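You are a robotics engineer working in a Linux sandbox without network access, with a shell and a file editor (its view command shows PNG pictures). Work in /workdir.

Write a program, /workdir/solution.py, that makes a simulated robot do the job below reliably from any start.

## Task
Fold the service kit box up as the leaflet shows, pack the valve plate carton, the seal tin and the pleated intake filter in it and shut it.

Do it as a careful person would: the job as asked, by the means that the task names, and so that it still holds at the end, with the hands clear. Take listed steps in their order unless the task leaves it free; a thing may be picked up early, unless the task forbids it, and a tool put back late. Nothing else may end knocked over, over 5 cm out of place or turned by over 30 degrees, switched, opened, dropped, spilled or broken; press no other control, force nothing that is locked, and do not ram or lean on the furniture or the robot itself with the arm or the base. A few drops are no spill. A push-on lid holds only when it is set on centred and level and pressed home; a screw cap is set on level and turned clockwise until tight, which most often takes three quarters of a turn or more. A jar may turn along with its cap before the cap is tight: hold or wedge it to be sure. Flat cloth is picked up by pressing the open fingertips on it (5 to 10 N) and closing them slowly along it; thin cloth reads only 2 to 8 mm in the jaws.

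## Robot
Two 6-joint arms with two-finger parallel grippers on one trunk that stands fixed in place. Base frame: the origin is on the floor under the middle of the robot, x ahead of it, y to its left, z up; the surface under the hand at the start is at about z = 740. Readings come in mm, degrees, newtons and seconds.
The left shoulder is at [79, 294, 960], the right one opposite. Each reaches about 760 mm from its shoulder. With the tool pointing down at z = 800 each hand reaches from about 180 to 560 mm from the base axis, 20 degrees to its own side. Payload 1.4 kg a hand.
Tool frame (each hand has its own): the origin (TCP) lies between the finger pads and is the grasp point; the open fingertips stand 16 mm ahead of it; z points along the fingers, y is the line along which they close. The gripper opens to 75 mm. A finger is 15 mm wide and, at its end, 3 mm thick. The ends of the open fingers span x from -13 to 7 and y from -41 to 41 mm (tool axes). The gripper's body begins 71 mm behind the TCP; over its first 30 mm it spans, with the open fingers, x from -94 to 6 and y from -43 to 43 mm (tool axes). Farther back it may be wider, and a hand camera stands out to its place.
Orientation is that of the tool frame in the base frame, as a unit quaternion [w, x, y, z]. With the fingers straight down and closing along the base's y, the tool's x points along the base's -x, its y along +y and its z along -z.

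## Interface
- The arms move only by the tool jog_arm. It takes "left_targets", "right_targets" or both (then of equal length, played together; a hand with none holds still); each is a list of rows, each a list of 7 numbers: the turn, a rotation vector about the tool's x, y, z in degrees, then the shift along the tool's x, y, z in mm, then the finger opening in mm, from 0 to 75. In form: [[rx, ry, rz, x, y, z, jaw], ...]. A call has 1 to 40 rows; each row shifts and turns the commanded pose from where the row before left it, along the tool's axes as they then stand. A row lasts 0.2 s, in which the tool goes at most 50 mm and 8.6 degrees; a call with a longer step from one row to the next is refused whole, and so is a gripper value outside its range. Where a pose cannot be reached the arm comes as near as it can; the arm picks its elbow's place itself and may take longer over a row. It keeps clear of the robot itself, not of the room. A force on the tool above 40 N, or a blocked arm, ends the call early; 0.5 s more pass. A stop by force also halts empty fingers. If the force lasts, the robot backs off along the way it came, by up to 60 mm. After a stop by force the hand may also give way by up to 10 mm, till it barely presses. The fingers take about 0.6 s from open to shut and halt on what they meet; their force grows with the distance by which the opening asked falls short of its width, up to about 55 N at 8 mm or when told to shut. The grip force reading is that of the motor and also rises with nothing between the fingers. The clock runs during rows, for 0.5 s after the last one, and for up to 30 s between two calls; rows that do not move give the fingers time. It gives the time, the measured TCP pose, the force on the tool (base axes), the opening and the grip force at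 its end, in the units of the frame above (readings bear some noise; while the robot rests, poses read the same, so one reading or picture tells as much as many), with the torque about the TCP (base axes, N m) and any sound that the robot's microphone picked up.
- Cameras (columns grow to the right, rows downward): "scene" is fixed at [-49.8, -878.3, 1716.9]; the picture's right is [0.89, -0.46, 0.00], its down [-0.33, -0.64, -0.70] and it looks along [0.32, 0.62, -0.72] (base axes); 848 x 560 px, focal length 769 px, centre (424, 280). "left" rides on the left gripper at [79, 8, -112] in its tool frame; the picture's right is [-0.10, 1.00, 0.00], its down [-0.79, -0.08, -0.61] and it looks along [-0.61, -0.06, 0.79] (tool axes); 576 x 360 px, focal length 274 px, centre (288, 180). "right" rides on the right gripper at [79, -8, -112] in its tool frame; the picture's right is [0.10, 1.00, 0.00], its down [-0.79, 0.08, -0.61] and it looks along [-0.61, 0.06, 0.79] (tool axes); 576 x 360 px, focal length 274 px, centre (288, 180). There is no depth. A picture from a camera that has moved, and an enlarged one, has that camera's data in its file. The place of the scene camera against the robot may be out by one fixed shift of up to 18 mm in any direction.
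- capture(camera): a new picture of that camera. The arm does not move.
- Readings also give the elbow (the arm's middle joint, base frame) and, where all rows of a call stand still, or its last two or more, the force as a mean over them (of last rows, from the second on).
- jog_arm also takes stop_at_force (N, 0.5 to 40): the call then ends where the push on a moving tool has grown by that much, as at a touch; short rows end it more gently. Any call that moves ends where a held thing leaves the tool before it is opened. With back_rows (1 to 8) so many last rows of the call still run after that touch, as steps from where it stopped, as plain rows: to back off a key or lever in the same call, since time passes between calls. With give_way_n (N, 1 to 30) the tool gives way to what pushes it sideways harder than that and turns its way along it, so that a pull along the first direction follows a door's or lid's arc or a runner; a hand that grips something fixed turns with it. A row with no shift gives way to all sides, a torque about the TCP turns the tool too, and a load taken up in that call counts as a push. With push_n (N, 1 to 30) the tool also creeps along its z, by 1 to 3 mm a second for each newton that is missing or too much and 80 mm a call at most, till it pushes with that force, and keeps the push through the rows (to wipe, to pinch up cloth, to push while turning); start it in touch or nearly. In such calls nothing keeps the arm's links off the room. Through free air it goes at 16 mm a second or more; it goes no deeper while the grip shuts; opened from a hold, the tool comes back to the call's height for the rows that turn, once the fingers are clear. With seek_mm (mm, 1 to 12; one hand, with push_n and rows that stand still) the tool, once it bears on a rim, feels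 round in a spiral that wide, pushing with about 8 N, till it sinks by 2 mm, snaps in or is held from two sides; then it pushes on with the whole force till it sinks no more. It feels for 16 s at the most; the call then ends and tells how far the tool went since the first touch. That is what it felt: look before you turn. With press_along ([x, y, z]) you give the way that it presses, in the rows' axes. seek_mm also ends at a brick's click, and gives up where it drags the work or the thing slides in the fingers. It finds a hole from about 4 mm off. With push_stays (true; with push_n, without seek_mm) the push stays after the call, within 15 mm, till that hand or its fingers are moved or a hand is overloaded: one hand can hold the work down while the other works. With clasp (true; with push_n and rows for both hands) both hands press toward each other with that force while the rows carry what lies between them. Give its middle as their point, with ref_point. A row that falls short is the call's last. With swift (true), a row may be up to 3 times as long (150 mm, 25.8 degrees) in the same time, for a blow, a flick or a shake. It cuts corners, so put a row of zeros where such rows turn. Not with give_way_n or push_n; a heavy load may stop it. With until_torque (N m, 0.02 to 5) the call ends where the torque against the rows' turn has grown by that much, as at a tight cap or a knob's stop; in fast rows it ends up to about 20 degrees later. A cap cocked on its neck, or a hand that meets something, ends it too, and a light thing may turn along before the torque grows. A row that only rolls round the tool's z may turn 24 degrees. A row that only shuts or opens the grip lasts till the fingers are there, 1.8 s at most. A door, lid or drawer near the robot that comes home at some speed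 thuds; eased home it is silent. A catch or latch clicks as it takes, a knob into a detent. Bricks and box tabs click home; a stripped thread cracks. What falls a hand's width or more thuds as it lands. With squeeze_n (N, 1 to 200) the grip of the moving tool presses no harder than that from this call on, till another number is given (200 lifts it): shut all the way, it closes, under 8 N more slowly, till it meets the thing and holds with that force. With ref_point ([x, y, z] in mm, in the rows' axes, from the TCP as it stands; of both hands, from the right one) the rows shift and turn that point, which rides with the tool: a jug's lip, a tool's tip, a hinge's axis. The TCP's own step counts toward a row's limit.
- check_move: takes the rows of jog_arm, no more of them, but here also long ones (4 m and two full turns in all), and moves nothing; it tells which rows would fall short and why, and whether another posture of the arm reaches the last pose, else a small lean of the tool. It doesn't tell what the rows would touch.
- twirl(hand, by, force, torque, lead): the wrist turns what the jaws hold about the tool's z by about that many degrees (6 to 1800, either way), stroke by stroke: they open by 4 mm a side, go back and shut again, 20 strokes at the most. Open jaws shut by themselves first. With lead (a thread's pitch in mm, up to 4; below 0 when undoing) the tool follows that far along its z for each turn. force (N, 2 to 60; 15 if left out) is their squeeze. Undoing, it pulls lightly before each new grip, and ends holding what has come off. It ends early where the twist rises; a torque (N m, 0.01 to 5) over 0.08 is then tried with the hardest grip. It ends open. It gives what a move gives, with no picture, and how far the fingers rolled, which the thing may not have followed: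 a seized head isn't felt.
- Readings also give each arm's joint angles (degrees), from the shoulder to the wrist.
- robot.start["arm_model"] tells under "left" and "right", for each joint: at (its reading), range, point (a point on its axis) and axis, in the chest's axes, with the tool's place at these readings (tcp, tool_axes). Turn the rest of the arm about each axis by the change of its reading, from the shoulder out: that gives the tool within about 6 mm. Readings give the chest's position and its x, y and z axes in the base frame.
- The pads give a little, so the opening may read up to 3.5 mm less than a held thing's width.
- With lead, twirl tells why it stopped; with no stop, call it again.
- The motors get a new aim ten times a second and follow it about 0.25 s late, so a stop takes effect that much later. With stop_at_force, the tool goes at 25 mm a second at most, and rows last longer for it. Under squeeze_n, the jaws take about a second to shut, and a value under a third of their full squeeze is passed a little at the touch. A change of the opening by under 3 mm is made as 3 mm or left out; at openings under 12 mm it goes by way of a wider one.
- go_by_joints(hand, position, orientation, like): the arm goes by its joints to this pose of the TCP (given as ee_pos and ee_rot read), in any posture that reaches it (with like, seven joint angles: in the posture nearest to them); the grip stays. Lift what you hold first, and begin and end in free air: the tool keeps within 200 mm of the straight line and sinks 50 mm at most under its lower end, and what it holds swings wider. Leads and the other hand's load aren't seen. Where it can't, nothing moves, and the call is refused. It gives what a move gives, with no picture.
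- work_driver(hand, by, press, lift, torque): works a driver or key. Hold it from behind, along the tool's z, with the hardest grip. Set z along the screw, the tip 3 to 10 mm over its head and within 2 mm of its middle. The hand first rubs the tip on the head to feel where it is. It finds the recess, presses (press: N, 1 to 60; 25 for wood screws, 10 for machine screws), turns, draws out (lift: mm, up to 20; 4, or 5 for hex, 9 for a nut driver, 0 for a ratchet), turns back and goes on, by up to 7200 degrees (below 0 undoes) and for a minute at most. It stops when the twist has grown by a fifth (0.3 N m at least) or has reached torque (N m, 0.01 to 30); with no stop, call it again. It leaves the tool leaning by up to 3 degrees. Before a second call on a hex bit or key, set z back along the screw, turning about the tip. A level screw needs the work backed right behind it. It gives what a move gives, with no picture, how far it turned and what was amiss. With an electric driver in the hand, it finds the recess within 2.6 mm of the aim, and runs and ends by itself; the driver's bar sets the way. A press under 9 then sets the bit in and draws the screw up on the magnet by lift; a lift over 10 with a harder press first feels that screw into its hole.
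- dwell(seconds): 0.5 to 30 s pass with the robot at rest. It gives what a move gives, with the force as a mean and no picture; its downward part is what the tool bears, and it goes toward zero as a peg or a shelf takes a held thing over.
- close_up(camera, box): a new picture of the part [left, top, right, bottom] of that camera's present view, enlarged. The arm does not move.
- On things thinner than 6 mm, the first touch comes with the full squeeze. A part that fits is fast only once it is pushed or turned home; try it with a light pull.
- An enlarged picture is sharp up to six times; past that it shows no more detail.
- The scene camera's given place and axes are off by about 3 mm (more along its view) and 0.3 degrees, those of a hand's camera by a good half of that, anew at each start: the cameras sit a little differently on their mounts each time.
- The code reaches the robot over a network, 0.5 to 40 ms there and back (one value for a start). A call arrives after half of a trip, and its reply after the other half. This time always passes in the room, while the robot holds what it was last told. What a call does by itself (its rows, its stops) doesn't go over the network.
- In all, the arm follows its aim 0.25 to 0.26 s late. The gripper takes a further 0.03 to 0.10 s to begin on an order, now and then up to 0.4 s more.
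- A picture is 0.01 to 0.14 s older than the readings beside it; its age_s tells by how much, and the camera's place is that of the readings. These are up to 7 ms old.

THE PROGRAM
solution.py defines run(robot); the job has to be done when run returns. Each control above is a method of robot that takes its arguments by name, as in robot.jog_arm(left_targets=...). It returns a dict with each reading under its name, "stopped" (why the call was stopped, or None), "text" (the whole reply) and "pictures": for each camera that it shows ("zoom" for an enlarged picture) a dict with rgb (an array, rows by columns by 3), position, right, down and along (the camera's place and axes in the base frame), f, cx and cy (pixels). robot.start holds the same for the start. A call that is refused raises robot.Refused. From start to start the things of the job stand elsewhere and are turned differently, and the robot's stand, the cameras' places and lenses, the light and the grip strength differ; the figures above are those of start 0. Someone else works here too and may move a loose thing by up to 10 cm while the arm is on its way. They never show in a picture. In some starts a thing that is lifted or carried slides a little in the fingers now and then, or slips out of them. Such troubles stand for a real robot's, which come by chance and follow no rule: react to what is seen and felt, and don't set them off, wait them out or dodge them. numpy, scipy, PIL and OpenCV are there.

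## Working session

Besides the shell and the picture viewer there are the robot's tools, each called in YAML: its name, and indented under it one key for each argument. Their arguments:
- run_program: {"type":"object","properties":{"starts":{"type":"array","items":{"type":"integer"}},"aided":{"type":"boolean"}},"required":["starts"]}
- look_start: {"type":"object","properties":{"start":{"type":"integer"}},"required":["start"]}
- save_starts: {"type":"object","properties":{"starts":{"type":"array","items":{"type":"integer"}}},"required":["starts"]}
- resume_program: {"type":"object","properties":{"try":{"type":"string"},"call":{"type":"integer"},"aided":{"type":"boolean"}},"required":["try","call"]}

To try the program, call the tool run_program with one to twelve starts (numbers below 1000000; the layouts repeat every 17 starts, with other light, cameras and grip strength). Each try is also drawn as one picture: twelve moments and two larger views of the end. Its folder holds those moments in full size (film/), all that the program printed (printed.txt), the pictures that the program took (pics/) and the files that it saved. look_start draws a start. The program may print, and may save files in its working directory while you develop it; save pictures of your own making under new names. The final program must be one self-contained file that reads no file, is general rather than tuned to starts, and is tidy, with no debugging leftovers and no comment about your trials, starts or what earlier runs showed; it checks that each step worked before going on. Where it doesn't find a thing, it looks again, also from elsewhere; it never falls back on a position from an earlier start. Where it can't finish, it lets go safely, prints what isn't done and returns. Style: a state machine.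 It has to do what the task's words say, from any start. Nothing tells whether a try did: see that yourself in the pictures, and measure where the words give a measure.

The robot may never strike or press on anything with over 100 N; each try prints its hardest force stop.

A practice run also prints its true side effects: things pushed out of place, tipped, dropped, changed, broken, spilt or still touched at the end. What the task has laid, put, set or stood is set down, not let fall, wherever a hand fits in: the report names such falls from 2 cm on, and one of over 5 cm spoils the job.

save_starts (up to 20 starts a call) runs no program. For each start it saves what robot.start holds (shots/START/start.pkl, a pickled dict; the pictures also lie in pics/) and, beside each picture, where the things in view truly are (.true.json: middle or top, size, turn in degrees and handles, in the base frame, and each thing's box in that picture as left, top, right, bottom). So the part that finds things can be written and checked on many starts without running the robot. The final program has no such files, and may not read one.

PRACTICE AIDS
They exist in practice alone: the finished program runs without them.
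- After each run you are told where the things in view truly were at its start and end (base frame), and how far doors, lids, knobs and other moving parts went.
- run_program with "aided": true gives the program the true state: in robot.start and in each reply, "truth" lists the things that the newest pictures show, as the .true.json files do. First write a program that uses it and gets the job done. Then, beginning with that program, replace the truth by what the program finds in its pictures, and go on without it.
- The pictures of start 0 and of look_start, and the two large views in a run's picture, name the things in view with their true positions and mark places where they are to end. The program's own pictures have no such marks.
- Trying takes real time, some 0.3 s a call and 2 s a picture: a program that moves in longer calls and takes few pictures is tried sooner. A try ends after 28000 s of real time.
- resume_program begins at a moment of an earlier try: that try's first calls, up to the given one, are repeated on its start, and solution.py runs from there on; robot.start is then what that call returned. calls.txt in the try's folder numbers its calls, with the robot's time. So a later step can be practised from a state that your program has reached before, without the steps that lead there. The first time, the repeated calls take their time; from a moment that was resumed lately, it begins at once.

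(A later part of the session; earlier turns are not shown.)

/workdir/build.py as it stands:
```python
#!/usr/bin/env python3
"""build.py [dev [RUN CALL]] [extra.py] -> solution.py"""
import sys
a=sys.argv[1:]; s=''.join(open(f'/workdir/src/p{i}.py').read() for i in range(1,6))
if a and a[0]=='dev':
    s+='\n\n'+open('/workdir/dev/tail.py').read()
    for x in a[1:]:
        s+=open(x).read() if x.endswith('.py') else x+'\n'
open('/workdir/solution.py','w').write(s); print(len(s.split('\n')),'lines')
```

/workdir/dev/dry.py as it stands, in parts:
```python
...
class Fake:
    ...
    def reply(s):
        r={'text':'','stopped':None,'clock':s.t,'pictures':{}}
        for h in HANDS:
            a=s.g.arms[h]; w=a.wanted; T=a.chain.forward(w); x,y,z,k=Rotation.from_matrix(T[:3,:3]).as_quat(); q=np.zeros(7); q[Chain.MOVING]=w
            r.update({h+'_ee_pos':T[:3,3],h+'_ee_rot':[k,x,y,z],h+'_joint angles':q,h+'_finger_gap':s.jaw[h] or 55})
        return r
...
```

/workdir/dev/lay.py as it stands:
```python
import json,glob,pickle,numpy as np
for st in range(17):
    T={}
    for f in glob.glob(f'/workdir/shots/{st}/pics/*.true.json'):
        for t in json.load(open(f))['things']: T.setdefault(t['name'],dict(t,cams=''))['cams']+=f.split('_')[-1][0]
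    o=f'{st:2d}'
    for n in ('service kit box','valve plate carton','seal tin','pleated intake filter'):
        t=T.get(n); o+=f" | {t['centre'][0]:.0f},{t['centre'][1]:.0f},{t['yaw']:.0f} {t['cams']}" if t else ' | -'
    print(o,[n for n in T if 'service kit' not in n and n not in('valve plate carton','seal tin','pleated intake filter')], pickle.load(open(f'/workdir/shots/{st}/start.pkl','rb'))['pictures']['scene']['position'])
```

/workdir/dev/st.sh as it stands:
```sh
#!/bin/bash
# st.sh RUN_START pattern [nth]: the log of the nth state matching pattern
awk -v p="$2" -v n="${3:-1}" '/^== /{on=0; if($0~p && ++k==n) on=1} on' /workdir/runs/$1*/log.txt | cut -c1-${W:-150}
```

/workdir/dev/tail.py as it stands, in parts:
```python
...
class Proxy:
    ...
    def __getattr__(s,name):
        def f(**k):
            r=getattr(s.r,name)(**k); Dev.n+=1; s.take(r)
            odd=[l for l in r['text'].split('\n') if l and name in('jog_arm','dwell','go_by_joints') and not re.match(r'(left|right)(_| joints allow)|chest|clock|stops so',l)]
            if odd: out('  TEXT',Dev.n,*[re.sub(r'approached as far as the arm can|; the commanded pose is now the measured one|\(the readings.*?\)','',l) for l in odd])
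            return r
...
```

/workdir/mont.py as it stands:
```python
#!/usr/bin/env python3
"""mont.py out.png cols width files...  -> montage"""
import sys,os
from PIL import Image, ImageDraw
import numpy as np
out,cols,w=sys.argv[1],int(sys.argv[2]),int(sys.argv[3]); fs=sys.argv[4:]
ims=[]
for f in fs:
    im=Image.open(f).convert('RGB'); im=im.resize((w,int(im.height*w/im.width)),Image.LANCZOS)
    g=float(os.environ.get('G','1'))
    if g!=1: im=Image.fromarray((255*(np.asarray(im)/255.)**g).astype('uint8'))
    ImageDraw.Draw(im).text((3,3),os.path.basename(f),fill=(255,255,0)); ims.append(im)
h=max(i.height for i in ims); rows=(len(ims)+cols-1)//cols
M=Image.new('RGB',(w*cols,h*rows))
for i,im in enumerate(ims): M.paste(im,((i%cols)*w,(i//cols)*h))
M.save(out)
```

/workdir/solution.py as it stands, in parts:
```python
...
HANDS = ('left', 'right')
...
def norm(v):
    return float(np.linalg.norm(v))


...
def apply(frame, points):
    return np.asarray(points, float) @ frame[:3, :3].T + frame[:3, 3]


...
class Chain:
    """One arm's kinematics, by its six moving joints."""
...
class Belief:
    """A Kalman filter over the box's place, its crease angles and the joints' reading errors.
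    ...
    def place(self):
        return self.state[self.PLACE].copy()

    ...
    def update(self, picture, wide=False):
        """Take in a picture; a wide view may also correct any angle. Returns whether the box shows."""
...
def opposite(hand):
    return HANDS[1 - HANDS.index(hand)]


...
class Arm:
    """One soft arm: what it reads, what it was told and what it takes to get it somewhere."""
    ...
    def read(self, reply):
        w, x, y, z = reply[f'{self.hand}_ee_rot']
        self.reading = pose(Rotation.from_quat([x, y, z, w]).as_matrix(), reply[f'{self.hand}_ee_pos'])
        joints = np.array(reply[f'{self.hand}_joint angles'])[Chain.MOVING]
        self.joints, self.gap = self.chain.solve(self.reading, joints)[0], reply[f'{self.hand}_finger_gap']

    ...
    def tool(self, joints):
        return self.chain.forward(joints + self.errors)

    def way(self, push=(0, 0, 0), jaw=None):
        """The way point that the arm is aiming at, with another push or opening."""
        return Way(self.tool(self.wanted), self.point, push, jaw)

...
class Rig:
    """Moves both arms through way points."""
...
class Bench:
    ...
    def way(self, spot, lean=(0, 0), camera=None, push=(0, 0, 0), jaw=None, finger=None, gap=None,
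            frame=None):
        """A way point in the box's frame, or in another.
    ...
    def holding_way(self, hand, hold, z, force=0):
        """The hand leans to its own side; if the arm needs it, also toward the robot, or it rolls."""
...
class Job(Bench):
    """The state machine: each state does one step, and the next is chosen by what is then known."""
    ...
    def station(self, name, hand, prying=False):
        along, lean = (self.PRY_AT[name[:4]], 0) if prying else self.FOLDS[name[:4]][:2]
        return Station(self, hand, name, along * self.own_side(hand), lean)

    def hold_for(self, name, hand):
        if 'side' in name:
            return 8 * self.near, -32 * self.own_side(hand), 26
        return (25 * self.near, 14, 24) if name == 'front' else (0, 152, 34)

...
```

```bash
cd /workdir && grep "^==\|TROUBLE" runs/083_start4/log.txt | cut -c1-150; W=170 dev/st.sh 083_start4 "fold side" 1; W=170 dev/st.sh 083_start4 "fold side" 2
```

```text
== 0 t=0 survey
== 6 t=4 pry side+ left
== 23 t=30 fold side+ left
== 72 t=96 fold side+ left
== 115 t=152 fold side+ left
== 160 t=208 fold side+ left
== 204 t=265 fold side+ left
== 249 t=321 fold side+ left
== 292 t=376 fold side+ left
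== 337 t=433 fold side+ left
== 23 t=30 fold side+ left
 24 fold:1325 l[138,-43,70] e[-2,-1,2] g74 |
 25 hold:995 r[10,29,78] e[2,-3,3] g0 |
  look 26 r 151/0 box4,13,2 side+=9(10)
 27 hold:996 r[10,28,23] e[2,-4,-1] g0 |
 31 hold:998 r[9,30,6] e[1,-2,3] f[0,-1,-6] g0 |
 32 hold:999 r[11,30,3] e[3,-2,-0] f[-2,-5,-20] g0 |
 33 fold:1325 l[141,-43,69] e[0,-2,1] g74 |
  look 34 l 164/3 box4,12,2
 35 stroke:1352 l[141,-42,5] e[-1,0,-1] g74 |
 36 stroke:1355 l[130,-40,7] e[-4,2,2] f[-5,0,-0] g75 |
 37 stroke:1359 l[127,-42,17] e[-2,0,-5] f[-6,0,2] g75 | side+=18
 38 stroke:1359 l[123,-51,21] e[0,-9,-8] f[-6,0,1] g74 | side+=11
 39 stroke:1359 l[122,-55,24] e[5,-13,-10] f[-5,0,1] g74 |
 40 stroke:1359 l[121,-56,24] e[5,-14,-12] f[-6,0,1] g74 |
 41 stroke:1359 l[120,-58,26] e[5,-16,-11] f[-6,0,2] g74 |
 42 stroke:1359 l[120,-58,26] e[7,-16,-11] f[-7,0,2] g74 |
 43 stroke:1359 l[119,-58,26] e[5,-16,-12] f[-7,0,3] g74 |
 44 stroke:1359 l[119,-58,26] e[5,-16,-12] f[-7,0,3] g74 |
 45 stroke:1359 l[118,-58,26] e[5,-16,-12] f[-7,0,3] g74 |
 46 stroke:1359 l[118,-58,26] e[5,-16,-12] f[-7,0,3] g74 |
 47 stroke:1359 l[118,-58,26] e[5,-16,-12] f[-7,0,3] g74 |
 48 stroke:1359 l[118,-58,26] e[5,-16,-12] f[-7,0,3] g74 |
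 49 stroke:1359 l[118,-58,26] e[5,-16,-12] f[-7,0,3] g74 |
 50 stroke:1359 l[118,-58,26] e[5,-16,-12] f[-7,0,3] g74 |
 51 stroke:1370 wait |
 52 stroke:1373 l[142,-41,68] e[-3,1,-2] g74 |
  look 53 l 156/4 box4,11,2 side+=11(11)
 54 stroke:1352 l[142,-42,4] e[0,0,-1] g74 |
 55 stroke:1355 l[130,-41,7] e[-4,1,1] f[-5,0,-1] g75 |
 56 stroke:1359 l[126,-41,17] e[-2,1,-4] f[-6,0,2] g75 | side+=22
 57 stroke:1359 l[124,-49,22] e[4,-6,-9] f[-6,0,1] g74 | side+=11 box=530,49,741,195
 58 stroke:1359 l[121,-54,24] e[5,-12,-10] f[-6,0,1] g74 |
 59 stroke:1359 l[120,-55,24] e[6,-13,-12] f[-6,0,2] g74 |
 60 stroke:1359 l[120,-57,27] e[6,-15,-9] f[-7,0,2] g74 |
 61 stroke:1359 l[120,-58,27] e[7,-16,-11] f[-7,0,2] g74 |
 62 stroke:1359 l[119,-58,27] e[7,-16,-10] f[-7,0,2] g74 |
 63 stroke:1359 l[119,-58,27] e[6,-16,-10] f[-7,0,2] g74 |
 64 stroke:1359 l[119,-58,27] e[6,-16,-10] f[-7,0,2] g74 |
 65 stroke:1359 l[119,-58,27] e[6,-16,-11] f[-7,0,2] g74 |
 66 stroke:1359 l[119,-58,27] e[6,-16,-11] f[-7,0,2] g74 |
 67 stroke:1359 l[118,-58,27] e[6,-16,-11] f[-7,0,2] g74 |
 68 stroke:1359 l[118,-58,26] e[6,-16,-11] f[-7,0,2] g74 |
 69 stroke:1359 l[118,-58,26] e[6,-16,-11] f[-7,0,2] g74 |
 70 stroke:1370 wait |
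 71 stroke:1373 l[143,-41,69] e[-2,1,-1] g74 |
  look 72 l 155/2 box4,10,2 side+=10(11)
== 72 t=96 fold side+ left
 73 fold:1325 l[140,-41,69] e[0,1,1] g74 |
  look 74 l 157/4 box6,12,2
 75 stroke:1352 l[143,-42,6] e[0,0,0] g74 |
 76 stroke:1355 l[131,-40,7] e[-3,2,1] f[-5,0,-0] g75 |
 77 stroke:1359 l[127,-40,19] e[-2,2,-2] f[-6,0,2] g75 | side+=24
 78 stroke:1359 l[125,-48,24] e[4,-6,-7] f[-6,0,1] g74 | side+=11
 79 stroke:1359 l[124,-54,28] e[9,-12,-9] f[-5,0,0] g74 |
 80 stroke:1359 l[123,-55,28] e[11,-13,-10] f[-6,0,1] g74 |
 81 stroke:1359 l[123,-55,28] e[10,-13,-9] f[-6,0,1] g74 |
 82 stroke:1359 l[122,-56,28] e[10,-14,-9] f[-7,0,2] g74 |
 83 stroke:1359 l[121,-56,29] e[8,-14,-9] f[-7,0,2] g74 |
 84 stroke:1359 l[121,-56,29] e[8,-14,-9] f[-7,0,2] g74 |
 85 stroke:1359 l[121,-56,29] e[8,-14,-9] f[-7,0,2] g74 |
 86 stroke:1359 l[121,-56,29] e[8,-14,-9] f[-7,0,2] g74 |
 87 stroke:1359 l[120,-56,29] e[8,-14,-9] f[-7,0,2] g74 |
 88 stroke:1359 l[120,-56,29] e[8,-14,-9] f[-7,0,2] g74 |
 89 stroke:1359 l[120,-56,29] e[7,-14,-9] f[-7,0,2] g74 |
 90 stroke:1359 l[120,-56,29] e[7,-14,-9] f[-7,0,2] g74 |
 91 stroke:1370 wait |
 92 stroke:1373 l[143,-40,69] e[-2,2,-1] g74 |
  look 93 l 158/5 box4,10,2 side+=11(11)
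 94 stroke:1352 l[140,-38,6] e[-2,4,0] g74 |
 98 stroke:1355 l[130,-40,6] e[-4,2,1] f[-5,0,-1] g75 |
 99 stroke:1359 l[126,-41,18] e[-2,1,-3] f[-6,0,2] g75 | side+=23
 100 stroke:1359 l[124,-48,23] e[4,-6,-8] f[-6,0,1] g74 | side+=11
 101 stroke:1359 l[123,-54,26] e[6,-12,-8] f[-6,0,1] g74 |
 102 stroke:1359 l[122,-56,27] e[10,-14,-10] f[-6,0,1] g74 |
 103 stroke:1359 l[122,-56,27] e[10,-14,-10] f[-7,0,2] g74 |
 104 stroke:1359 l[121,-56,27] e[8,-14,-10] f[-7,0,2] g74 |
 105 stroke:1359 l[120,-57,27] e[8,-15,-10] f[-7,0,2] g74 |
 106 stroke:1359 l[120,-57,27] e[8,-15,-10] f[-7,0,2] g74 |
 107 stroke:1359 l[120,-57,27] e[8,-15,-10] f[-7,0,2] g74 |
 108 stroke:1359 l[120,-57,27] e[8,-15,-10] f[-7,0,2] g74 |
 109 stroke:1359 l[120,-56,27] e[8,-14,-10] f[-7,0,2] g74 |
 110 stroke:1359 l[120,-57,27] e[8,-15,-10] f[-7,0,2] g74 |
 111 stroke:1359 l[120,-56,27] e[8,-14,-10] f[-7,0,2] g74 |
 112 stroke:1359 l[120,-57,27] e[8,-15,-10] f[-7,0,2] g74 |
 113 stroke:1370 wait |
 114 stroke:1373 l[144,-40,71] e[-1,2,1] g74 |
  look 115 l 154/4 box3,10,1 side+=10(11)
```

```bash
cd /workdir && ls runs/083_start4/film | head -20; python mont.py /tmp/m.png 2 700 $(ls runs/083_start4/film/* | sed -n '3p;5p;6p;8p'); grep "^==\|TROUBLE" runs/083_start10/log.txt | cut -c1-150
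```

```text
00_0s.png
01_27s.png
02_56s.png
03_77s.png
04_100s.png
05_126s.png
06_158s.png
07_197s.png
08_245s.png
09_303s.png
10_378s.png
11_443s.png
== 0 t=0 survey
== 6 t=4 move_aside carton items [('carton', '235,-472,83'), ('tin', '356,177,0'), ('filter', '445,177,0')]
== 23 t=32 move_aside tin items [('carton', '270,-500,0'), ('tin', '356,177,0'), ('filter', '445,177,0')]
== 40 t=58 move_aside filter items [('carton', '270,-500,0'), ('tin', '350,240,0'), ('filter', '445,177,0')]
== 56 t=79 pry side- right
== 77 t=110 fold side- right
== 110 t=169 fold side- right
TROUBLE 116 the right hand does not get to the box
== 131 t=193 fold side- right
== 187 t=264 fold side- right
== 230 t=314 fold side- right
== 276 t=368 fold side- right
== 320 t=420 fold side- right
== 364 t=472 fold side- right
```

View /tmp/m.png

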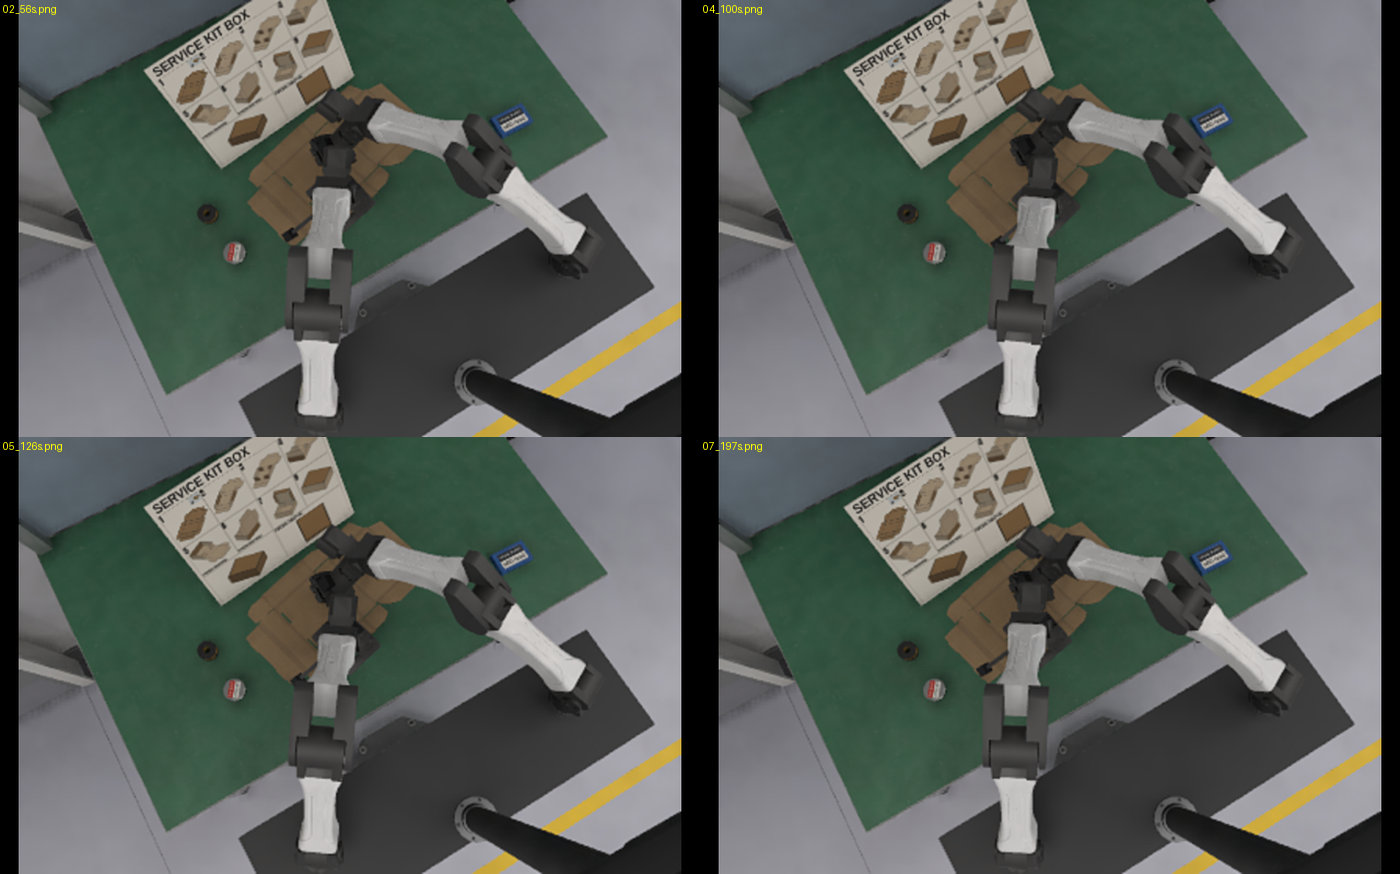

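```bash
cd /workdir && W=170 dev/st.sh 083_start10 "fold side" 1 | head -40; W=170 dev/st.sh 083_start10 "fold side" 2 | head -12;  W=170 dev/st.sh 083_start10 "fold side" 4 | head -26; python dev/lay.py
```

```text
== 77 t=110 fold side- right
 78 fold:1325 r[-141,43,66] e[-1,1,-2] g75 |
 79 hold:995 l[11,-33,75] e[3,-1,-0] g0 |
  look 80 l 169/0 box-4,1,-1 side-=12(14)
 81 hold:996 l[8,-32,24] e[0,0,-0] g0 |
  TEXT 82 left hand out of reach, : row 6 (row 6: the arm would meet the other arm; short by 4.0 mm and 0.0 degrees)
 83 hold:998 r[-139,41,69] e[0,1,1] g75 |
 84 hold:998 l[9,-31,7] e[1,1,4] f[0,2,-6] g0 |
 85 hold:999 l[12,-34,1] e[4,-2,-2] f[0,5,-20] g0 |
 86 fold:1325 r[-139,40,65] e[0,0,-3] g75 |
  look 87 r 128/0 box-4,2,-1
 88 stroke:1352 r[-142,41,6] e[0,-1,1] g75 |
 91 stroke:1355 r[-128,43,2] e[5,1,-3] f[5,0,-1] g75 | side-=16
 92 stroke:1359 r[-121,43,18] e[6,1,-3] f[6,0,2] g75 | side-=36
 93 stroke:1359 r[-117,43,24] e[0,1,-8] f[5,0,1] g75 | side-=45
  TEXT 94 right hand out of reach, : row 1 (row 1: the arm would meet the other arm; short by 4.0 mm and 0.0 degrees)
 95 stroke:1359 l[12,-32,5] e[4,-1,2] f[0,5,-20] g0 |
 96 stroke:1359 r[-94,46,36] e[17,4,-0] f[5,0,0] g74 | side-=76
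 97 stroke:1370 wait | side-=78
 98 stroke:1373 r[-95,51,64] e[39,9,-6] g75 lag[-1,-2,0,-8,1,-1] | side-=40
  look 99 r 126/2 box-4,3,-0 side-=40(40)
 100 stroke:1352 r[-79,46,27] e[52,4,11] g75 lag[0,3,-1,-11,4,-1] |
 104 stroke:1355 r[-86,44,30] e[38,2,13] f[1,0,0] g75 |
 105 stroke:1359 r[-41,56,33] e[70,14,5] f[4,0,0] g75 |
 106 stroke:1367 r[37,70,28] e[102,28,4] f[4,0,-7] g75 |
 107 stroke:1368 wait |
 108 stroke:1370 wait |
 109 stroke:1373 r[-69,47,70] e[37,5,-0] g75 lag[-1,-2,0,-9,2,-1] |
  look 110 r 117/0 box-4,3,-0 side-=41(40)
== 110 t=169 fold side- right
 111 fold:1325 r[-96,49,62] e[44,7,-6] g75 lag[-1,0,-1,-7,2,-2] |
  look 112 r 127/0 box-3,3,-0
 113 fold:1325 r[-100,50,65] e[40,8,-3] g75 lag[-1,0,-1,-7,2,-2] |
  look 114 r 125/0 box-3,3,-0
 115 fold:1325 r[-101,51,66] e[39,9,-2] g75 lag[-1,0,-1,-7,2,-1] |
  look 116 r 130/0 box-3,3,-0
TROUBLE 116 the right hand does not get to the box
 117 park:956 l[-12,-511,163] e[-1,-5,-7] g75 |
 118 withdraw:1156 r[-110,55,68] e[30,14,0] g75 lag[0,0,0,-8,1,-1] |
 119 park:956 r[7,261,194] e[22,6,24] g75 lag[-1,-3,6,-11,-4,-1] |
  TEXT 120 right hand out of reach, : row 4 (row 4: joint 4 at its end (1 is at the shoulder); short by 23.0 mm and 1.0 degrees)
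== 187 t=264 fold side- right
 188 fold:1325 r[-137,41,69] e[3,-1,1] g75 |
  look 189 r 122/0 box-3,6,-1
 190 stroke:1352 r[-131,41,17] e[4,-1,5] g75 | side-=15
 193 stroke:1355 r[-128,40,15] e[-1,-3,3] f[1,0,0] g75 | side-=25
 194 stroke:1359 r[-115,39,30] e[0,-3,6] f[5,0,0] g75 | side-=48
 195 stroke:1359 r[-108,39,36] e[-8,-3,4] f[5,0,-0] g74 | side-=60
 196 stroke:1359 r[-107,41,38] e[-15,-1,5] f[5,0,0] g74 |
 197 stroke:1359 r[-105,42,39] e[-16,0,6] f[6,0,1] g74 | side-=63
 198 stroke:1359 r[-103,42,40] e[-13,0,6] f[7,0,1] g74 | side-=66
 199 stroke:1359 r[-99,43,39] e[-12,1,6] f[9,0,1] g74 | side-=68
 200 stroke:1359 r[-95,45,39] e[-9,3,5] f[10,0,1] g74 | side-=71
 201 stroke:1359 r[-94,45,39] e[-9,3,5] f[10,0,1] g73 |
 202 stroke:1359 r[-93,46,39] e[-8,4,5] f[10,0,1] g73 | side-=74
 203 stroke:1359 r[-92,47,39] e[-7,5,5] f[10,0,1] g73 |
 204 stroke:1359 r[-91,47,39] e[-8,5,5] f[10,0,1] g73 |
 205 stroke:1359 r[-91,47,39] e[-8,5,6] f[10,0,1] g73 | side-=76
 206 stroke:1359 r[-91,48,39] e[-7,6,6] f[10,0,1] g74 |
 207 stroke:1359 r[-91,48,39] e[-7,6,6] f[10,0,1] g74 |
 208 stroke:1370 wait | box=279,-134,741,180
 209 stroke:1373 r[-132,40,70] e[2,-2,0] g75 | side-=43
  look 210 r 131/0 box-3,8,-1 side-=43(43)
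 211 stroke:1352 r[-128,40,24] e[2,-2,5] g75 | side-=23
 213 stroke:1355 r[-120,38,24] e[2,-4,5] f[1,0,0] g75 |
 214 stroke:1359 r[-103,44,25] e[6,2,-3] f[4,0,0] g74 | side-=32
 215 stroke:1359 r[-99,50,31] e[-7,8,-3] f[5,0,0] g74 |
 0 | 354,42,173 srl | 424,-407,165 srl | - | 465,257,-92 srl [] [ -49.8 -878.3 1716.9]
 1 | 353,-59,165 srl | 449,-418,100 srl | 325,203,-12 srl | 482,158,-19 srl [] [ 139.8  660.  1125. ]
 2 | 328,17,-162 srl | 322,-381,70 srl | 227,267,28 srl | 412,248,58 srl [] [ 120.1  746.9 1091.5]
 3 | 418,14,-178 srl | 608,-255,-49 srl | 483,266,86 srl | 422,343,15 srl [] [ -20.6 1219.1 1914.6]
 4 | 529,46,-164 srl | 410,-447,-93 srl | 461,317,-37 srl | 580,330,173 srl [] [ 178.4  157.9 1854.3]
 5 | 403,43,177 srl | 317,-491,-99 srl | 386,296,155 srl | 474,399,150 srl [] [  83.3 1087.2 1536. ]
 6 | 384,-87,168 srl | 414,-471,103 srl | 338,272,96 srl | 457,211,125 srl [] [ -41.3 -791.4 1230.3]
 7 | 354,-6,158 srl | 268,-383,-140 srl | 272,253,45 srl | 493,283,-54 srl [] [ -13.4 -622.5 1552.9]
 8 | 467,-16,166 srl | 529,-448,149 srl | 359,323,-147 srl | 512,214,-92 srl [] [ 239.8 -321.4 1757.7]
 9 | 318,-4,164 srl | 433,-431,-84 srl | 223,225,145 srl | 423,209,-81 srl [] [ 237.9 1159.7 1914.4]
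10 | 280,-128,-179 srl | 223,-487,178 srl | 355,180,101 srl | 445,178,-106 srl [] [-181.3 -160.5 2097.4]
11 | 397,-147,-31 srl | 313,-492,-112 srl | 488,253,-161 srl | 261,148,-36 srl [] [  13.9  -43.3 1767.7]
12 | 389,83,180 srl | 466,-392,-173 srl | 345,322,12 srl | 435,335,116 srl [] [  77.3  -42.9 1748.5]
13 | 315,-67,-6 srl | 510,-363,-6 srl | 539,183,-40 srl | 357,286,142 srl [] [  82.    45.5 2074.6]
14 | 420,-27,-153 srl | 523,-523,-40 srl | 357,250,-17 srl | 434,339,108 srl [] [   6.7 -776.1 1412.5]
15 | 455,34,154 srl | 340,-411,-173 srl | 300,337,-147 srl | 535,376,-46 srl [] [ 129.3 -137.4 1811.6]
16 | 459,-34,-178 srl | 540,-422,66 srl | 525,221,13 srl | 608,147,64 srl [] [ 220.5 -215.  1727.2]
```

```bash
cd /workdir && sed -i "s/r={'text':'','stopped':None/r={'text':'heard: click'*(s.g.belief.angles['front ear+']==90 or LAST[0]=='roll'),'stopped':None/" dev/dry.py && sed -i "s/if odd: out/if odd and odd!=['heard: click']: out/" dev/tail.py && python build.py dev && python dev/dry.py 11 && sed -i "s/if odd and odd!=\['heard: click'\]: out/if odd: out/" dev/tail.py && python build.py dev "RESUME='092'" "STOP=lambda j,name: len(Dev.troubles)>2 or Dev.states>20"
```

```text
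1827 lines
== 11 Traceback (most recent call last):
  File "<string>", line 1823, in run
  File "<string>", line 1160, in run
  File "<string>", line 1314, in pry
  File "<string>", line 1027, in approach
  File "<string>", line 977, in park
  File "<string>", line 971, in fly
  File "<string>", line 948, in go
  File "<string>", line 1770, in f
  File "<string>", line 798, in move
  File "<string>", line 881, in play
  File "<string>", line 848, in jog
  File "<string>", line 760, in call
  File "<string>", line 1756, in f
  File "/workdir/dev/dry.py", line 34, in jog_arm
    return s.reply()
           ~~~~~~~^^
  File "/workdir/dev/dry.py", line 12, in reply
    r={'text':'heard: click'*(s.g.belief.angles['front ear+']==90 or LAST[0]=='roll'),'stopped':None,'clock':s.t,'pictures':{}}
              ~~~~~~~~~~~~~~^^~~~~~~~~~~~~~~~~~~~~~~~~~~~~~~~~~~~~~~~~~~~~~~~~~~~~~~~
TypeError: can't multiply sequence by non-int of type 'numpy.bool'
end: calls 261 clock 425.5999999999903 states 17
   ['move_aside tin', 'move_aside filter', 'pry side+ right', 'drag side+ right', 'pry side- left']
   
1829 lines
```

```bash
cd /workdir && sed -i "s/'heard: click'\*(s.g.belief.angles\['front ear+'\]==90 or LAST\[0\]=='roll')/'heard: click'*(9.3 in s.jaw.values())/" dev/dry.py && python build.py dev && python dev/dry.py 11 && python build.py dev "RESUME='092'" "STOP=lambda j,name: len(Dev.troubles)>2 or Dev.states>20"
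```

```text
1827 lines
== 11 end: calls 473 clock 736.7000000000219 states 28
   ['move_aside tin', 'move_aside filter', 'pry side+ right', 'drag side+ right', 'pry side- left']
   fold wing- left: l plate 8 ; shut: l J4 1
1829 lines
```

resume_program:
  try: "092_start11"
  call: 262
  aided: true

```text
start 11: the program ran to its end; ended at 912 s after 291 calls; force stops 0; side effects: none; picture: runs/093_start11/film.png
truly, at the start (base frame, mm): service kit box middle [397.0, -147.0, 741.0], turned -31.0 degrees; valve plate carton middle [313.0, -492.0, 749.0], turned -112.0 degrees; service kit box inside top [398.0, -145.0, 743.0], turned -31.0 degrees; seal tin middle [488.0, 253.0, 750.0], turned -161.0 degrees; pleated intake filter middle [261.0, 148.0, 751.0], turned -36.0 degrees; service kit box front wall middle [348.0, -229.0, 741.0], turned to -0.0 degrees (shut 90.0, open 0.0); service kit box wall top middle [334.0, -253.0, 741.0], turned to -0.0 degrees (shut 90.0, open 0.0); service kit box inner wall middle [321.0, -276.0, 741.0], turned to 0.0 degrees (shut 90.0, open 0.0); service kit box left lid wing middle [408.0, 67.0, 741.0], turned to 0.0 degrees (shut 90.0, open 0.0); service kit box left back ear middle [351.0, -8.0, 741.0], turned to 0.0 degrees (shut 90.0, open 0.0); service kit box right front ear middle [442.0, -287.0, 741.0], turned to -0.0 degrees (shut 90.0, open 0.0); service kit box left front ear middle [253.0, -174.0, 741.0], turned to -0.0 degrees (shut 90.0, open 0.0); service kit box right side middle [492.0, -203.0, 741.0], turned to 0.0 degrees (shut 90.0, open 0.0); service kit box left side middle [302.0, -90.0, 741.0], turned to 0.0 degrees (shut 90.0, open 0.0); service kit box lid middle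 [493.0, 13.0, 741.0], turned to 0.0 degrees (shut 90.0, open 0.0); service kit box back wall middle [446.0, -64.0, 741.0], turned to -0.0 degrees (shut 90.0, open 0.0)
truly, at the end (base frame, mm): valve plate carton middle [349.0, 46.0, 752.0], turned 88.0 degrees; service kit box inside top [384.0, 37.0, 743.0], turned 4.0 degrees; pleated intake filter middle [420.0, 11.0, 754.0], turned -64.0 degrees; service kit box back wall middle [380.0, 107.0, 766.0], turned to 90.1 degrees (shut 90.0, open 0.0); service kit box lid middle [384.0, 40.0, 786.0], turned to 92.8 degrees (shut 90.0, open 0.0); service kit box left lid wing middle [305.0, 33.0, 768.0], turned to 98.3 degrees (shut 90.0, open 0.0); service kit box left side middle [298.0, 30.0, 766.0], turned to 89.5 degrees (shut 90.0, open 0.0); service kit box wall top middle [389.0, -33.0, 790.0], turned to 83.4 degrees (shut 90.0, open 0.0); service kit box front wall middle [389.0, -36.0, 766.0], turned to 89.4 degrees (shut 90.0, open 0.0); service kit box inner wall middle [389.0, -29.0, 767.0], turned to 95.7 degrees (shut 90.0, open 0.0); service kit box lid flap middle [388.0, -26.0, 763.0], turned to 87.4 degrees (shut 90.0, open 0.0); service kit box right side middle [471.0, 41.0, 766.0], turned to 89.5 degrees (shut 90.0, open 0.0)
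truly, parts that move: service kit box front wall turns from 90 (shut) to 0 (open) degrees: -0 at the start, -0 to 90.5 on the way, 89.4 at the end; service kit box wall top turns from 90 (shut) to 0 (open) degrees: -0 at the start, -0 to 105.5 on the way, 83.4 at the end; service kit box inner wall turns from 90 (shut) to 0 (open) degrees: 0 at the start, 0 to 109.5 on the way, 95.7 at the end; service kit box left lid wing turns from 90 (shut) to 0 (open) degrees: 0 at the start, 0 to 172 on the way, 98.3 at the end; service kit box left back ear turns from 90 (shut) to 0 (open) degrees: 0 at the start, 0 to 91.9 on the way, 89.6 at the end; service kit box right front ear turns from 90 (shut) to 0 (open) degrees: -0 at the start, -0 to 101.6 on the way, 90 at the end; service kit box left front ear turns from 90 (shut) to 0 (open) degrees: -0 at the start, -0 to 98.4 on the way, 89.6 at the end; service kit box right side turns from 90 (shut) to 0 (open) degrees: 0 at the start, 0 to 89.8 on the way, 89.5 at the end
end: calls 553 clock 911.5 states 13
```

```bash
cd /workdir; W=170 dev/st.sh 093_start11 roll | tail -14; grep "^==\|TROUBLE\|TEXT" runs/093_start11/log.txt | cut -c1-170; W=170 dev/st.sh 093_start11 "pack carton"; W=170 dev/st.sh 093_start11 shut; tail -1 runs/093_start11/log.txt
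```

```text
 286 roll:1577 r[-8,-31,55] e[0,5,-1] f[0,3,-4] g48 | top=55 inner=42 side+=83 side-=83
 287 roll:1579 r[-7,-39,30] e[1,-2,-10] f[0,0,-6] g42 | top=78 inner=55 side+=88 side-=88 fe+=89 fe-=89
 288 roll:1582 r[-8,-45,13] e[0,-1,-14] f[0,0,-8] g33 | front=88 top=93 inner=61
 289 roll:1583 r[-8,-59,3] e[0,2,-4] f[0,0,-9] g27 | top=95
 290 pinch:1593 r[-7,-60,5] e[1,3,-4] g27 |
 291 pinch:1595 grip r[-7,-61,5] e[1,2,-4] g22 | top=88 inner=74
 292 pinch:1596 grip r[-7,-67,6] e[1,-4,-3] g9 | top=71 inner=110
 293 pinch:1597 r[-7,-68,6] e[1,1,-2] g9 |
 294 pinch:1599 grip r[-7,-67,5] e[1,2,-3] g9 |
  TEXT 295 heard: click, click
 295 pinch:1600 grip r[-7,-67,6] e[1,2,-2] g9 | top=81 inner=100
 296 pinch:1601 r[-8,-68,3] e[0,1,1] f[0,0,-12] g11 |
 297 pinch:1602 grip r[-9,-78,3] e[-1,-9,1] f[0,0,-12] g36 |
 298 pinch:1603 r[-3,-74,86] e[5,-5,-4] g36 |
== 262 t=465 roll
  TEXT 295 heard: click, click
== 298 t=514 pry wing- left
== 318 t=547 pry wing+ left
== 337 t=572 pry flap left
== 354 t=596 fold wing- left
== 388 t=647 fold wing+ left
== 418 t=685 fold flap left
== 440 t=718 tip
== 457 t=752 pack carton items [('carton', '312,-492,67'), ('tin', '570,280,0'), ('filter', '450,380,0')]
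== 479 t=789 pack tin items [('tin', '570,280,0'), ('filter', '450,380,0')]
== 500 t=820 pack filter items [('filter', '450,380,0')]
== 520 t=849 shut
== 551 t=907 None
== 457 t=752 pack carton items [('carton', '312,-492,67'), ('tin', '570,280,0'), ('filter', '450,380,0')]
 458 park:977 l[-81,353,173] e[-2,2,3] g75 |
 459 pick:1220 r[-99,-505,77] e[0,1,-3] g75 |
  look 460 r FAILED 0/0 box5,-2,-1 inner=90(98)
 461 pick:1220 r[-91,-490,45] e[-1,-1,0] g75 |
  look 462 r FAILED 0/0 box5,-2,-1 inner=90(98)
 463 pick:1220 r[-91,-505,46] e[3,0,1] g75 |
  look 464 r FAILED 0/0 box5,-2,-1 inner=90(98)
 465 pick:1233 r[-98,-510,32] e[0,2,0] g75 |
 467 pick:1235 r[-101,-510,4] e[-3,2,-0] g75 |
 468 pick:1236 grip r[-102,-510,4] e[-4,2,-0] g61 |
 469 pack:1283 r[-34,-1,72] e[-1,-1,-3] g61 | carton=351,47,815,1
  look 470 r 85/2 box5,-1,-1 inner=90(98)
 471 set_down:1245 r[-34,-2,60] e[-1,-2,-2] g61 | carton=351,47,803,1
 474 set_down:1247 r[-33,-1,15] e[0,-1,0] g61 | carton=352,48,758,1
 475 set_down:1248 r[-35,-3,8] e[-2,-3,3] f[0,0,-3] g61 | carton=350,46,752,0
 476 set_down:1252 grip r[-35,-2,9] e[-2,-2,4] f[0,0,-3] g72 |
 477 set_down:1253 r[-31,2,71] e[2,2,-4] g72 |
 478 set_down:1254 r[-32,1,85] e[1,1,-5] g75 |
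  look 479 r 90/6 box4,-1,-1 inner=90(98)
== 520 t=849 shut
 521 park:977 l[-75,352,170] e[3,0,0] g75 |
 522 raise_back:1673 r[1,-87,84] e[1,0,-1] g0 |
  look 523 r 94/10 box6,-1,-1 top=90(81) inner=90(98)
 524 raise_back:1674 r[1,-65,67] e[1,1,1] g0 |
 528 raise_back:1676 r[0,-68,52] e[1,-2,-1] f[0,0,-6] g0 |
 529 raise_back:1677 r[-1,-67,50] e[-1,-1,-3] f[0,3,-18] g0 |
 530 raise_back:1679 l[-3,289,107] e[-3,-1,-3] g58 | inner=97
  look 531 l 182/3 box6,-2,-1 inner=90(97)
 532 raise_back:1680 l[-2,289,17] e[-2,-1,-3] g58 |
 533 raise_back:1683 l[0,70,41] e[0,0,3] f[0,-6,-1] g58 | top=83 back=90 lid=40
 534 raise_back:1684 l[0,71,38] e[0,0,1] f[0,-3,-4] g58 | lid=54 be+=92 be-=92
 535 raise_back:1686 r[2,-128,101] e[2,-2,-2] g0 |
 536 tuck:1701 r[-8,-79,134] e[0,0,-1] g45 |
 537 tuck:1702 r[-7,-78,104] e[1,1,6] g45 | lid=60
 541 tuck:1705 r[-7,-53,93] e[1,0,2] f[0,3,0] g46 l[0,70,36] e[0,-1,-1] f[0,-5,-4] g58 | flap=100
 542 tuck:1708 r[-7,-51,92] e[1,2,1] f[0,4,-1] g46 | flap=104 be+=90 be-=90
 543 tuck:1710 r[-6,-50,67] e[2,5,7] f[0,4,-2] g46 l[0,72,32] e[0,1,-5] f[0,-5,-4] g58 | back=86 lid=79 flap=112
 544 tuck:1714 r[-5,-72,57] e[3,7,-5] f[0,0,-2] g46 l[-1,70,32] e[-1,-1,-5] f[0,-2,-4] g58 | back=90 lid=82 flap=96
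 545 tuck:1716 r[-7,-76,46] e[1,-1,-5] f[0,0,-8] g45 | lid=93 flap=88
 546 tuck:1717 l[5,131,65] e[5,0,-2] g58 |
 547 tuck:1718 r[-5,-91,138] e[3,-1,-2] g45 |
 548 park:977 l[-79,346,170] e[0,-4,0] g75 |
 549 shut:1662 wait |
 550 shut:1665 r[-100,-161,201] e[0,-2,1] g75 |
  look 551 r 285/0 box7,-3,-1 back=89(90) lid=89(93) flap=88(87) wing-=92(98)
END 553 911.5 {'front': 89, 'top': 83, 'inner': 96, 'back': 90, 'lid': 93, 'flap': 87, 'side+': 90, 'side-': 90, 'fe+': 90, 'fe-': 90, 'be+': 90, 'be-': 90, 'wing+': 96, 'wing-': 98}
```

View /workdir/runs/093_start11/film.png

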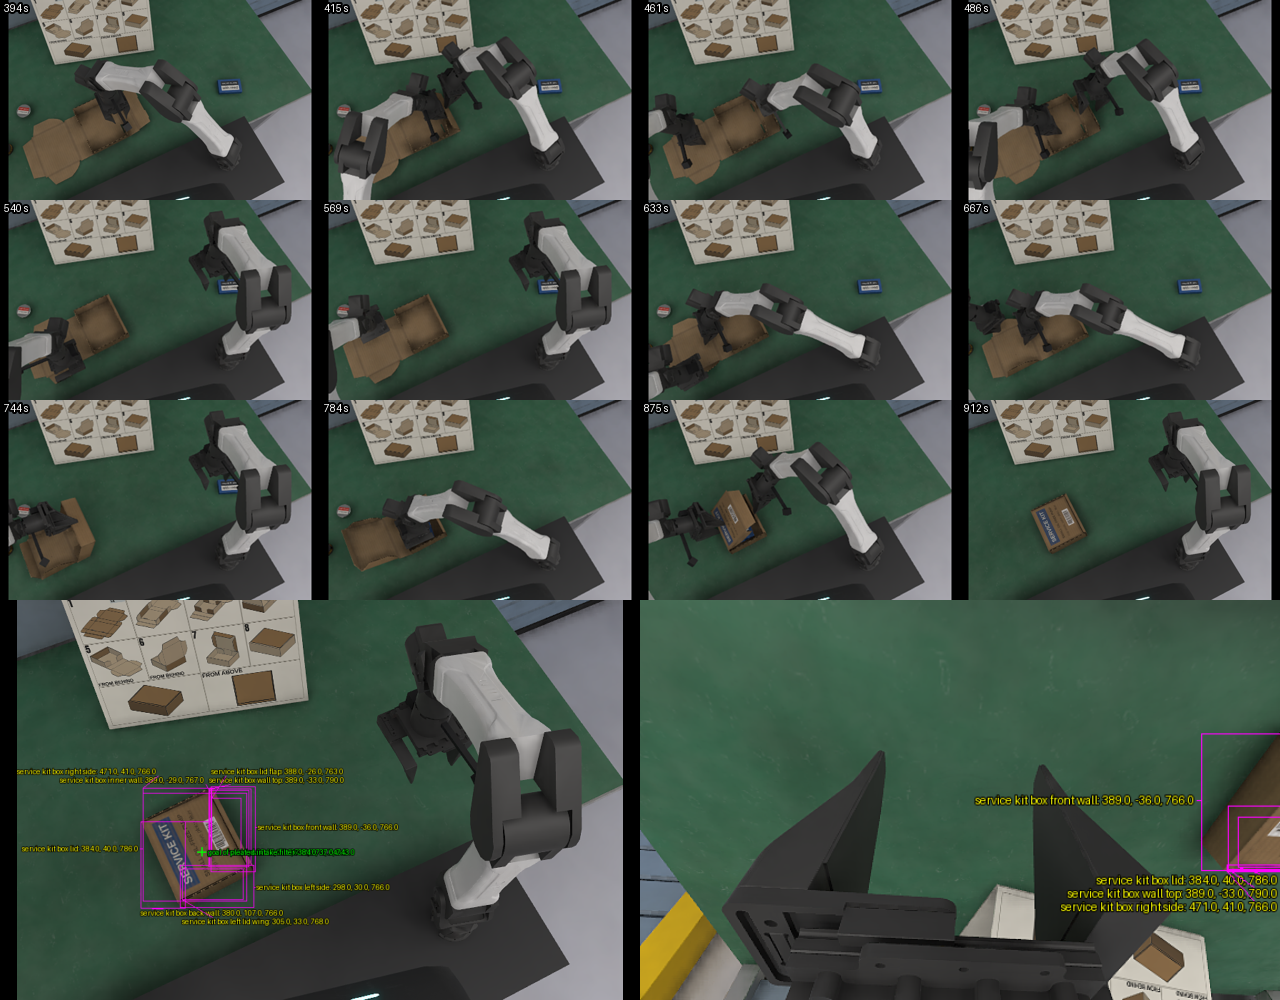

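```bash
cd /workdir && cp -r src bak/src_093
cat > dev/clr.py <<'EOF'
import sys,os,pickle,glob
os.makedirs('/tmp/dry',exist_ok=True); os.chdir('/tmp/dry')
exec(open('/workdir/solution.py').read())
def load(run,n):
    S=pickle.load(open(glob.glob(f'/workdir/runs/{run}*/snaps.pkl')[0],'rb')); d=pickle.loads(S[n])
    job=Job.__new__(Job); job.rig=Rig.__new__(Rig); job.arms=job.rig.arms={}; job.put_back=None; job.rig.clicks=0; d['job'].pop('seated',0)
    for h in HANDS:
        a=job.arms[h]=Arm.__new__(Arm); a.lost=False; vars(a).update(d['arms'][h]); a.chain=Chain.__new__(Chain); vars(a.chain).update(d['chains'][h])
    job.belief=Belief(job.arms); vars(job.belief).update(d['belief']); vars(job).update(d['job']); return job
EOF
cat > /tmp/t.py <<'EOF'
exec(open('/workdir/dev/clr.py').read())
def balls(W):
    return dict(wrist=(-44,0,-170,45),motor=(-44,0,-120,35),cam=(79,0,-112,25),stick=(40,0,-118,10),a=(-5,W,-90,12),b=(-5,-W,-90,12),c=(-83,W,-90,12),d=(-83,-W,-90,12),e=(-5,0,-90,12),f=(-83,0,-90,12),g=(-44,W,-90,12),h=(-44,-W,-90,12))
def gap(a,b,W):
    B=balls(W); r=[]
    for k,p in B.items():
        for l,q in B.items(): r.append((round(norm(apply(a.tool,p[:3])-apply(b.tool,q[:3]))-p[3]-q[3]),k,l))
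    return min(r)
for run,n,name,hand in (('083_start4',23,'side+','left'),('083_start10',77,'side-','right'),('083_start11',None,0,0),('083_start5',None,0,0),('083_start7',None,0,0),('083_start13',None,0,0)):
    L=[(int(m[1]),m[2],m[3]) for m in re.finditer(r'== (\d+) t=\d+ fold (side.) (\w+)',open(f'/workdir/runs/{run}/log.txt').read())] if n is None else [(n,name,hand)]
    for n,name,hand in L:
        j=load(run,n); st=j.station(name,hand); H=j.holding_way(opposite(hand),j.hold_for(name,hand),3)
        print(run,name,hand,j.belief.place.round(),'cam',(H.tool[:3,0]).round(1),'z',H.tool[:3,2].round(1))
        for W in (45,70):
            print('   ',W,[gap(st.way(r,z,6,1,75),H,W) for r,z in ((53,68),(45,10),(35,25),(20,38),(0,45),(-25,30))])
        print('    wrist',[round(min(norm(apply(st.way(r,z,6,1,75).tool,[-44,0,-a])-apply(H.tool,[-44,0,-b])) for a in (170,240) for b in (170,240))) for r,z in ((53,68),(45,10),(35,25),(20,38),(0,45),(-25,30))])
EOF
python /tmp/t.py | tr -d "'"
```

```text
083_start4 side+ left [ 532.   56. -162.] cam [ 0.  -0.8 -0.6] z [ 0.   0.6 -0.8]
    45 [(42, c, c), (-10, c, c), (-4, c, c), (10, c, c), (13, f, c), (-1, f, c)]
    70 [(38, c, wrist), (10, f, c), (4, f, c), (5, f, c), (13, f, c), (12, d, c)]
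    wrist [194, 173, 171, 169, 166, 157]
083_start10 side- right [ 276. -124.  180.] cam [ 0.   0.8 -0.6] z [ 0.  -0.6 -0.8]
    45 [(48, c, c), (6, c, c), (6, c, c), (12, c, c), (22, f, c), (1, f, c)]
    70 [(45, c, c), (6, c, c), (17, f, c), (14, f, c), (14, f, c), (12, f, c)]
    wrist [217, 198, 194, 189, 182, 168]
083_start11 side+ right [ 401. -151.  -31.] cam [-1.  0.  0.] z [ 0.  -0.4 -0.9]
    45 [(81, c, h), (41, c, h), (44, c, h), (48, c, h), (46, c, b), (28, c, b)]
    70 [(56, c, h), (10, c, h), (15, c, b), (21, c, b), (29, c, b), (17, f, h)]
    wrist [237, 216, 213, 209, 202, 189]
083_start11 side- left [388.  26.   0.] cam [-1.  0.  0.] z [ 0.   0.4 -0.9]
    45 [(75, f, cam), (44, f, cam), (44, c, a), (44, c, a), (42, c, a), (29, c, a)]
    70 [(61, c, a), (14, c, a), (15, c, a), (21, c, a), (28, c, a), (12, c, g)]
    wrist [243, 223, 219, 213, 204, 188]
083_start5 side+ right [406.  29. 174.] cam [-1.  0.  0.] z [ 0.  -0.4 -0.9]
    45 [(69, f, cam), (36, f, cam), (40, f, cam), (44, d, b), (42, d, b), (29, d, b)]
    70 [(62, d, b), (16, d, b), (16, d, b), (21, d, b), (27, d, b), (13, d, h)]
    wrist [241, 220, 217, 211, 203, 188]
083_start5 side- right [365. -28. 180.] cam [-1.  0.  0.] z [ 0.  -0.4 -0.9]
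    45 [(55, c, wrist), (14, c, d), (25, f, d), (31, f, d), (38, f, d), (20, d, d)]
    70 [(50, c, h), (-8, c, h), (8, c, h), (13, f, d), (21, f, d), (4, f, h)]
    wrist [204, 182, 181, 180, 178, 170]
083_start7 side- right [360.  -4. 157.] cam [-1.  0.  0.] z [ 0.  -0.4 -0.9]
    45 [(77, c, d), (35, c, h), (38, c, h), (44, c, h), (45, c, b), (28, c, b)]
    70 [(53, c, h), (4, c, h), (16, c, b), (21, c, b), (28, c, b), (12, f, h)]
    wrist [229, 208, 206, 202, 197, 185]
083_start7 side+ left [388. -19. 180.] cam [-1.  0.  0.] z [ 0.   0.4 -0.9]
    45 [(76, f, cam), (45, c, a), (44, c, a), (44, c, a), (42, c, a), (29, c, a)]
    70 [(61, c, a), (14, c, a), (15, c, a), (21, c, a), (28, c, a), (12, c, g)]
    wrist [244, 223, 219, 213, 204, 188]
083_start13 side+ right [317. -64.  -5.] cam [-1.  0.  0.] z [ 0.  -0.4 -0.9]
    45 [(61, c, wrist), (20, c, d), (29, c, h), (35, f, d), (41, f, d), (25, d, d)]
    70 [(50, c, h), (-6, c, h), (9, c, h), (15, f, d), (23, f, d), (5, f, h)]
    wrist [210, 189, 188, 186, 183, 174]
083_start13 side- left [388.  20.  -0.] cam [-1.  0.  0.] z [ 0.   0.4 -0.9]
    45 [(76, f, cam), (45, c, a), (44, c, a), (44, c, a), (42, c, a), (29, c, a)]
    70 [(61, c, a), (14, c, a), (15, c, a), (21, c, a), (28, c, a), (12, c, g)]
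    wrist [244, 223, 219, 213, 204, 188]
```

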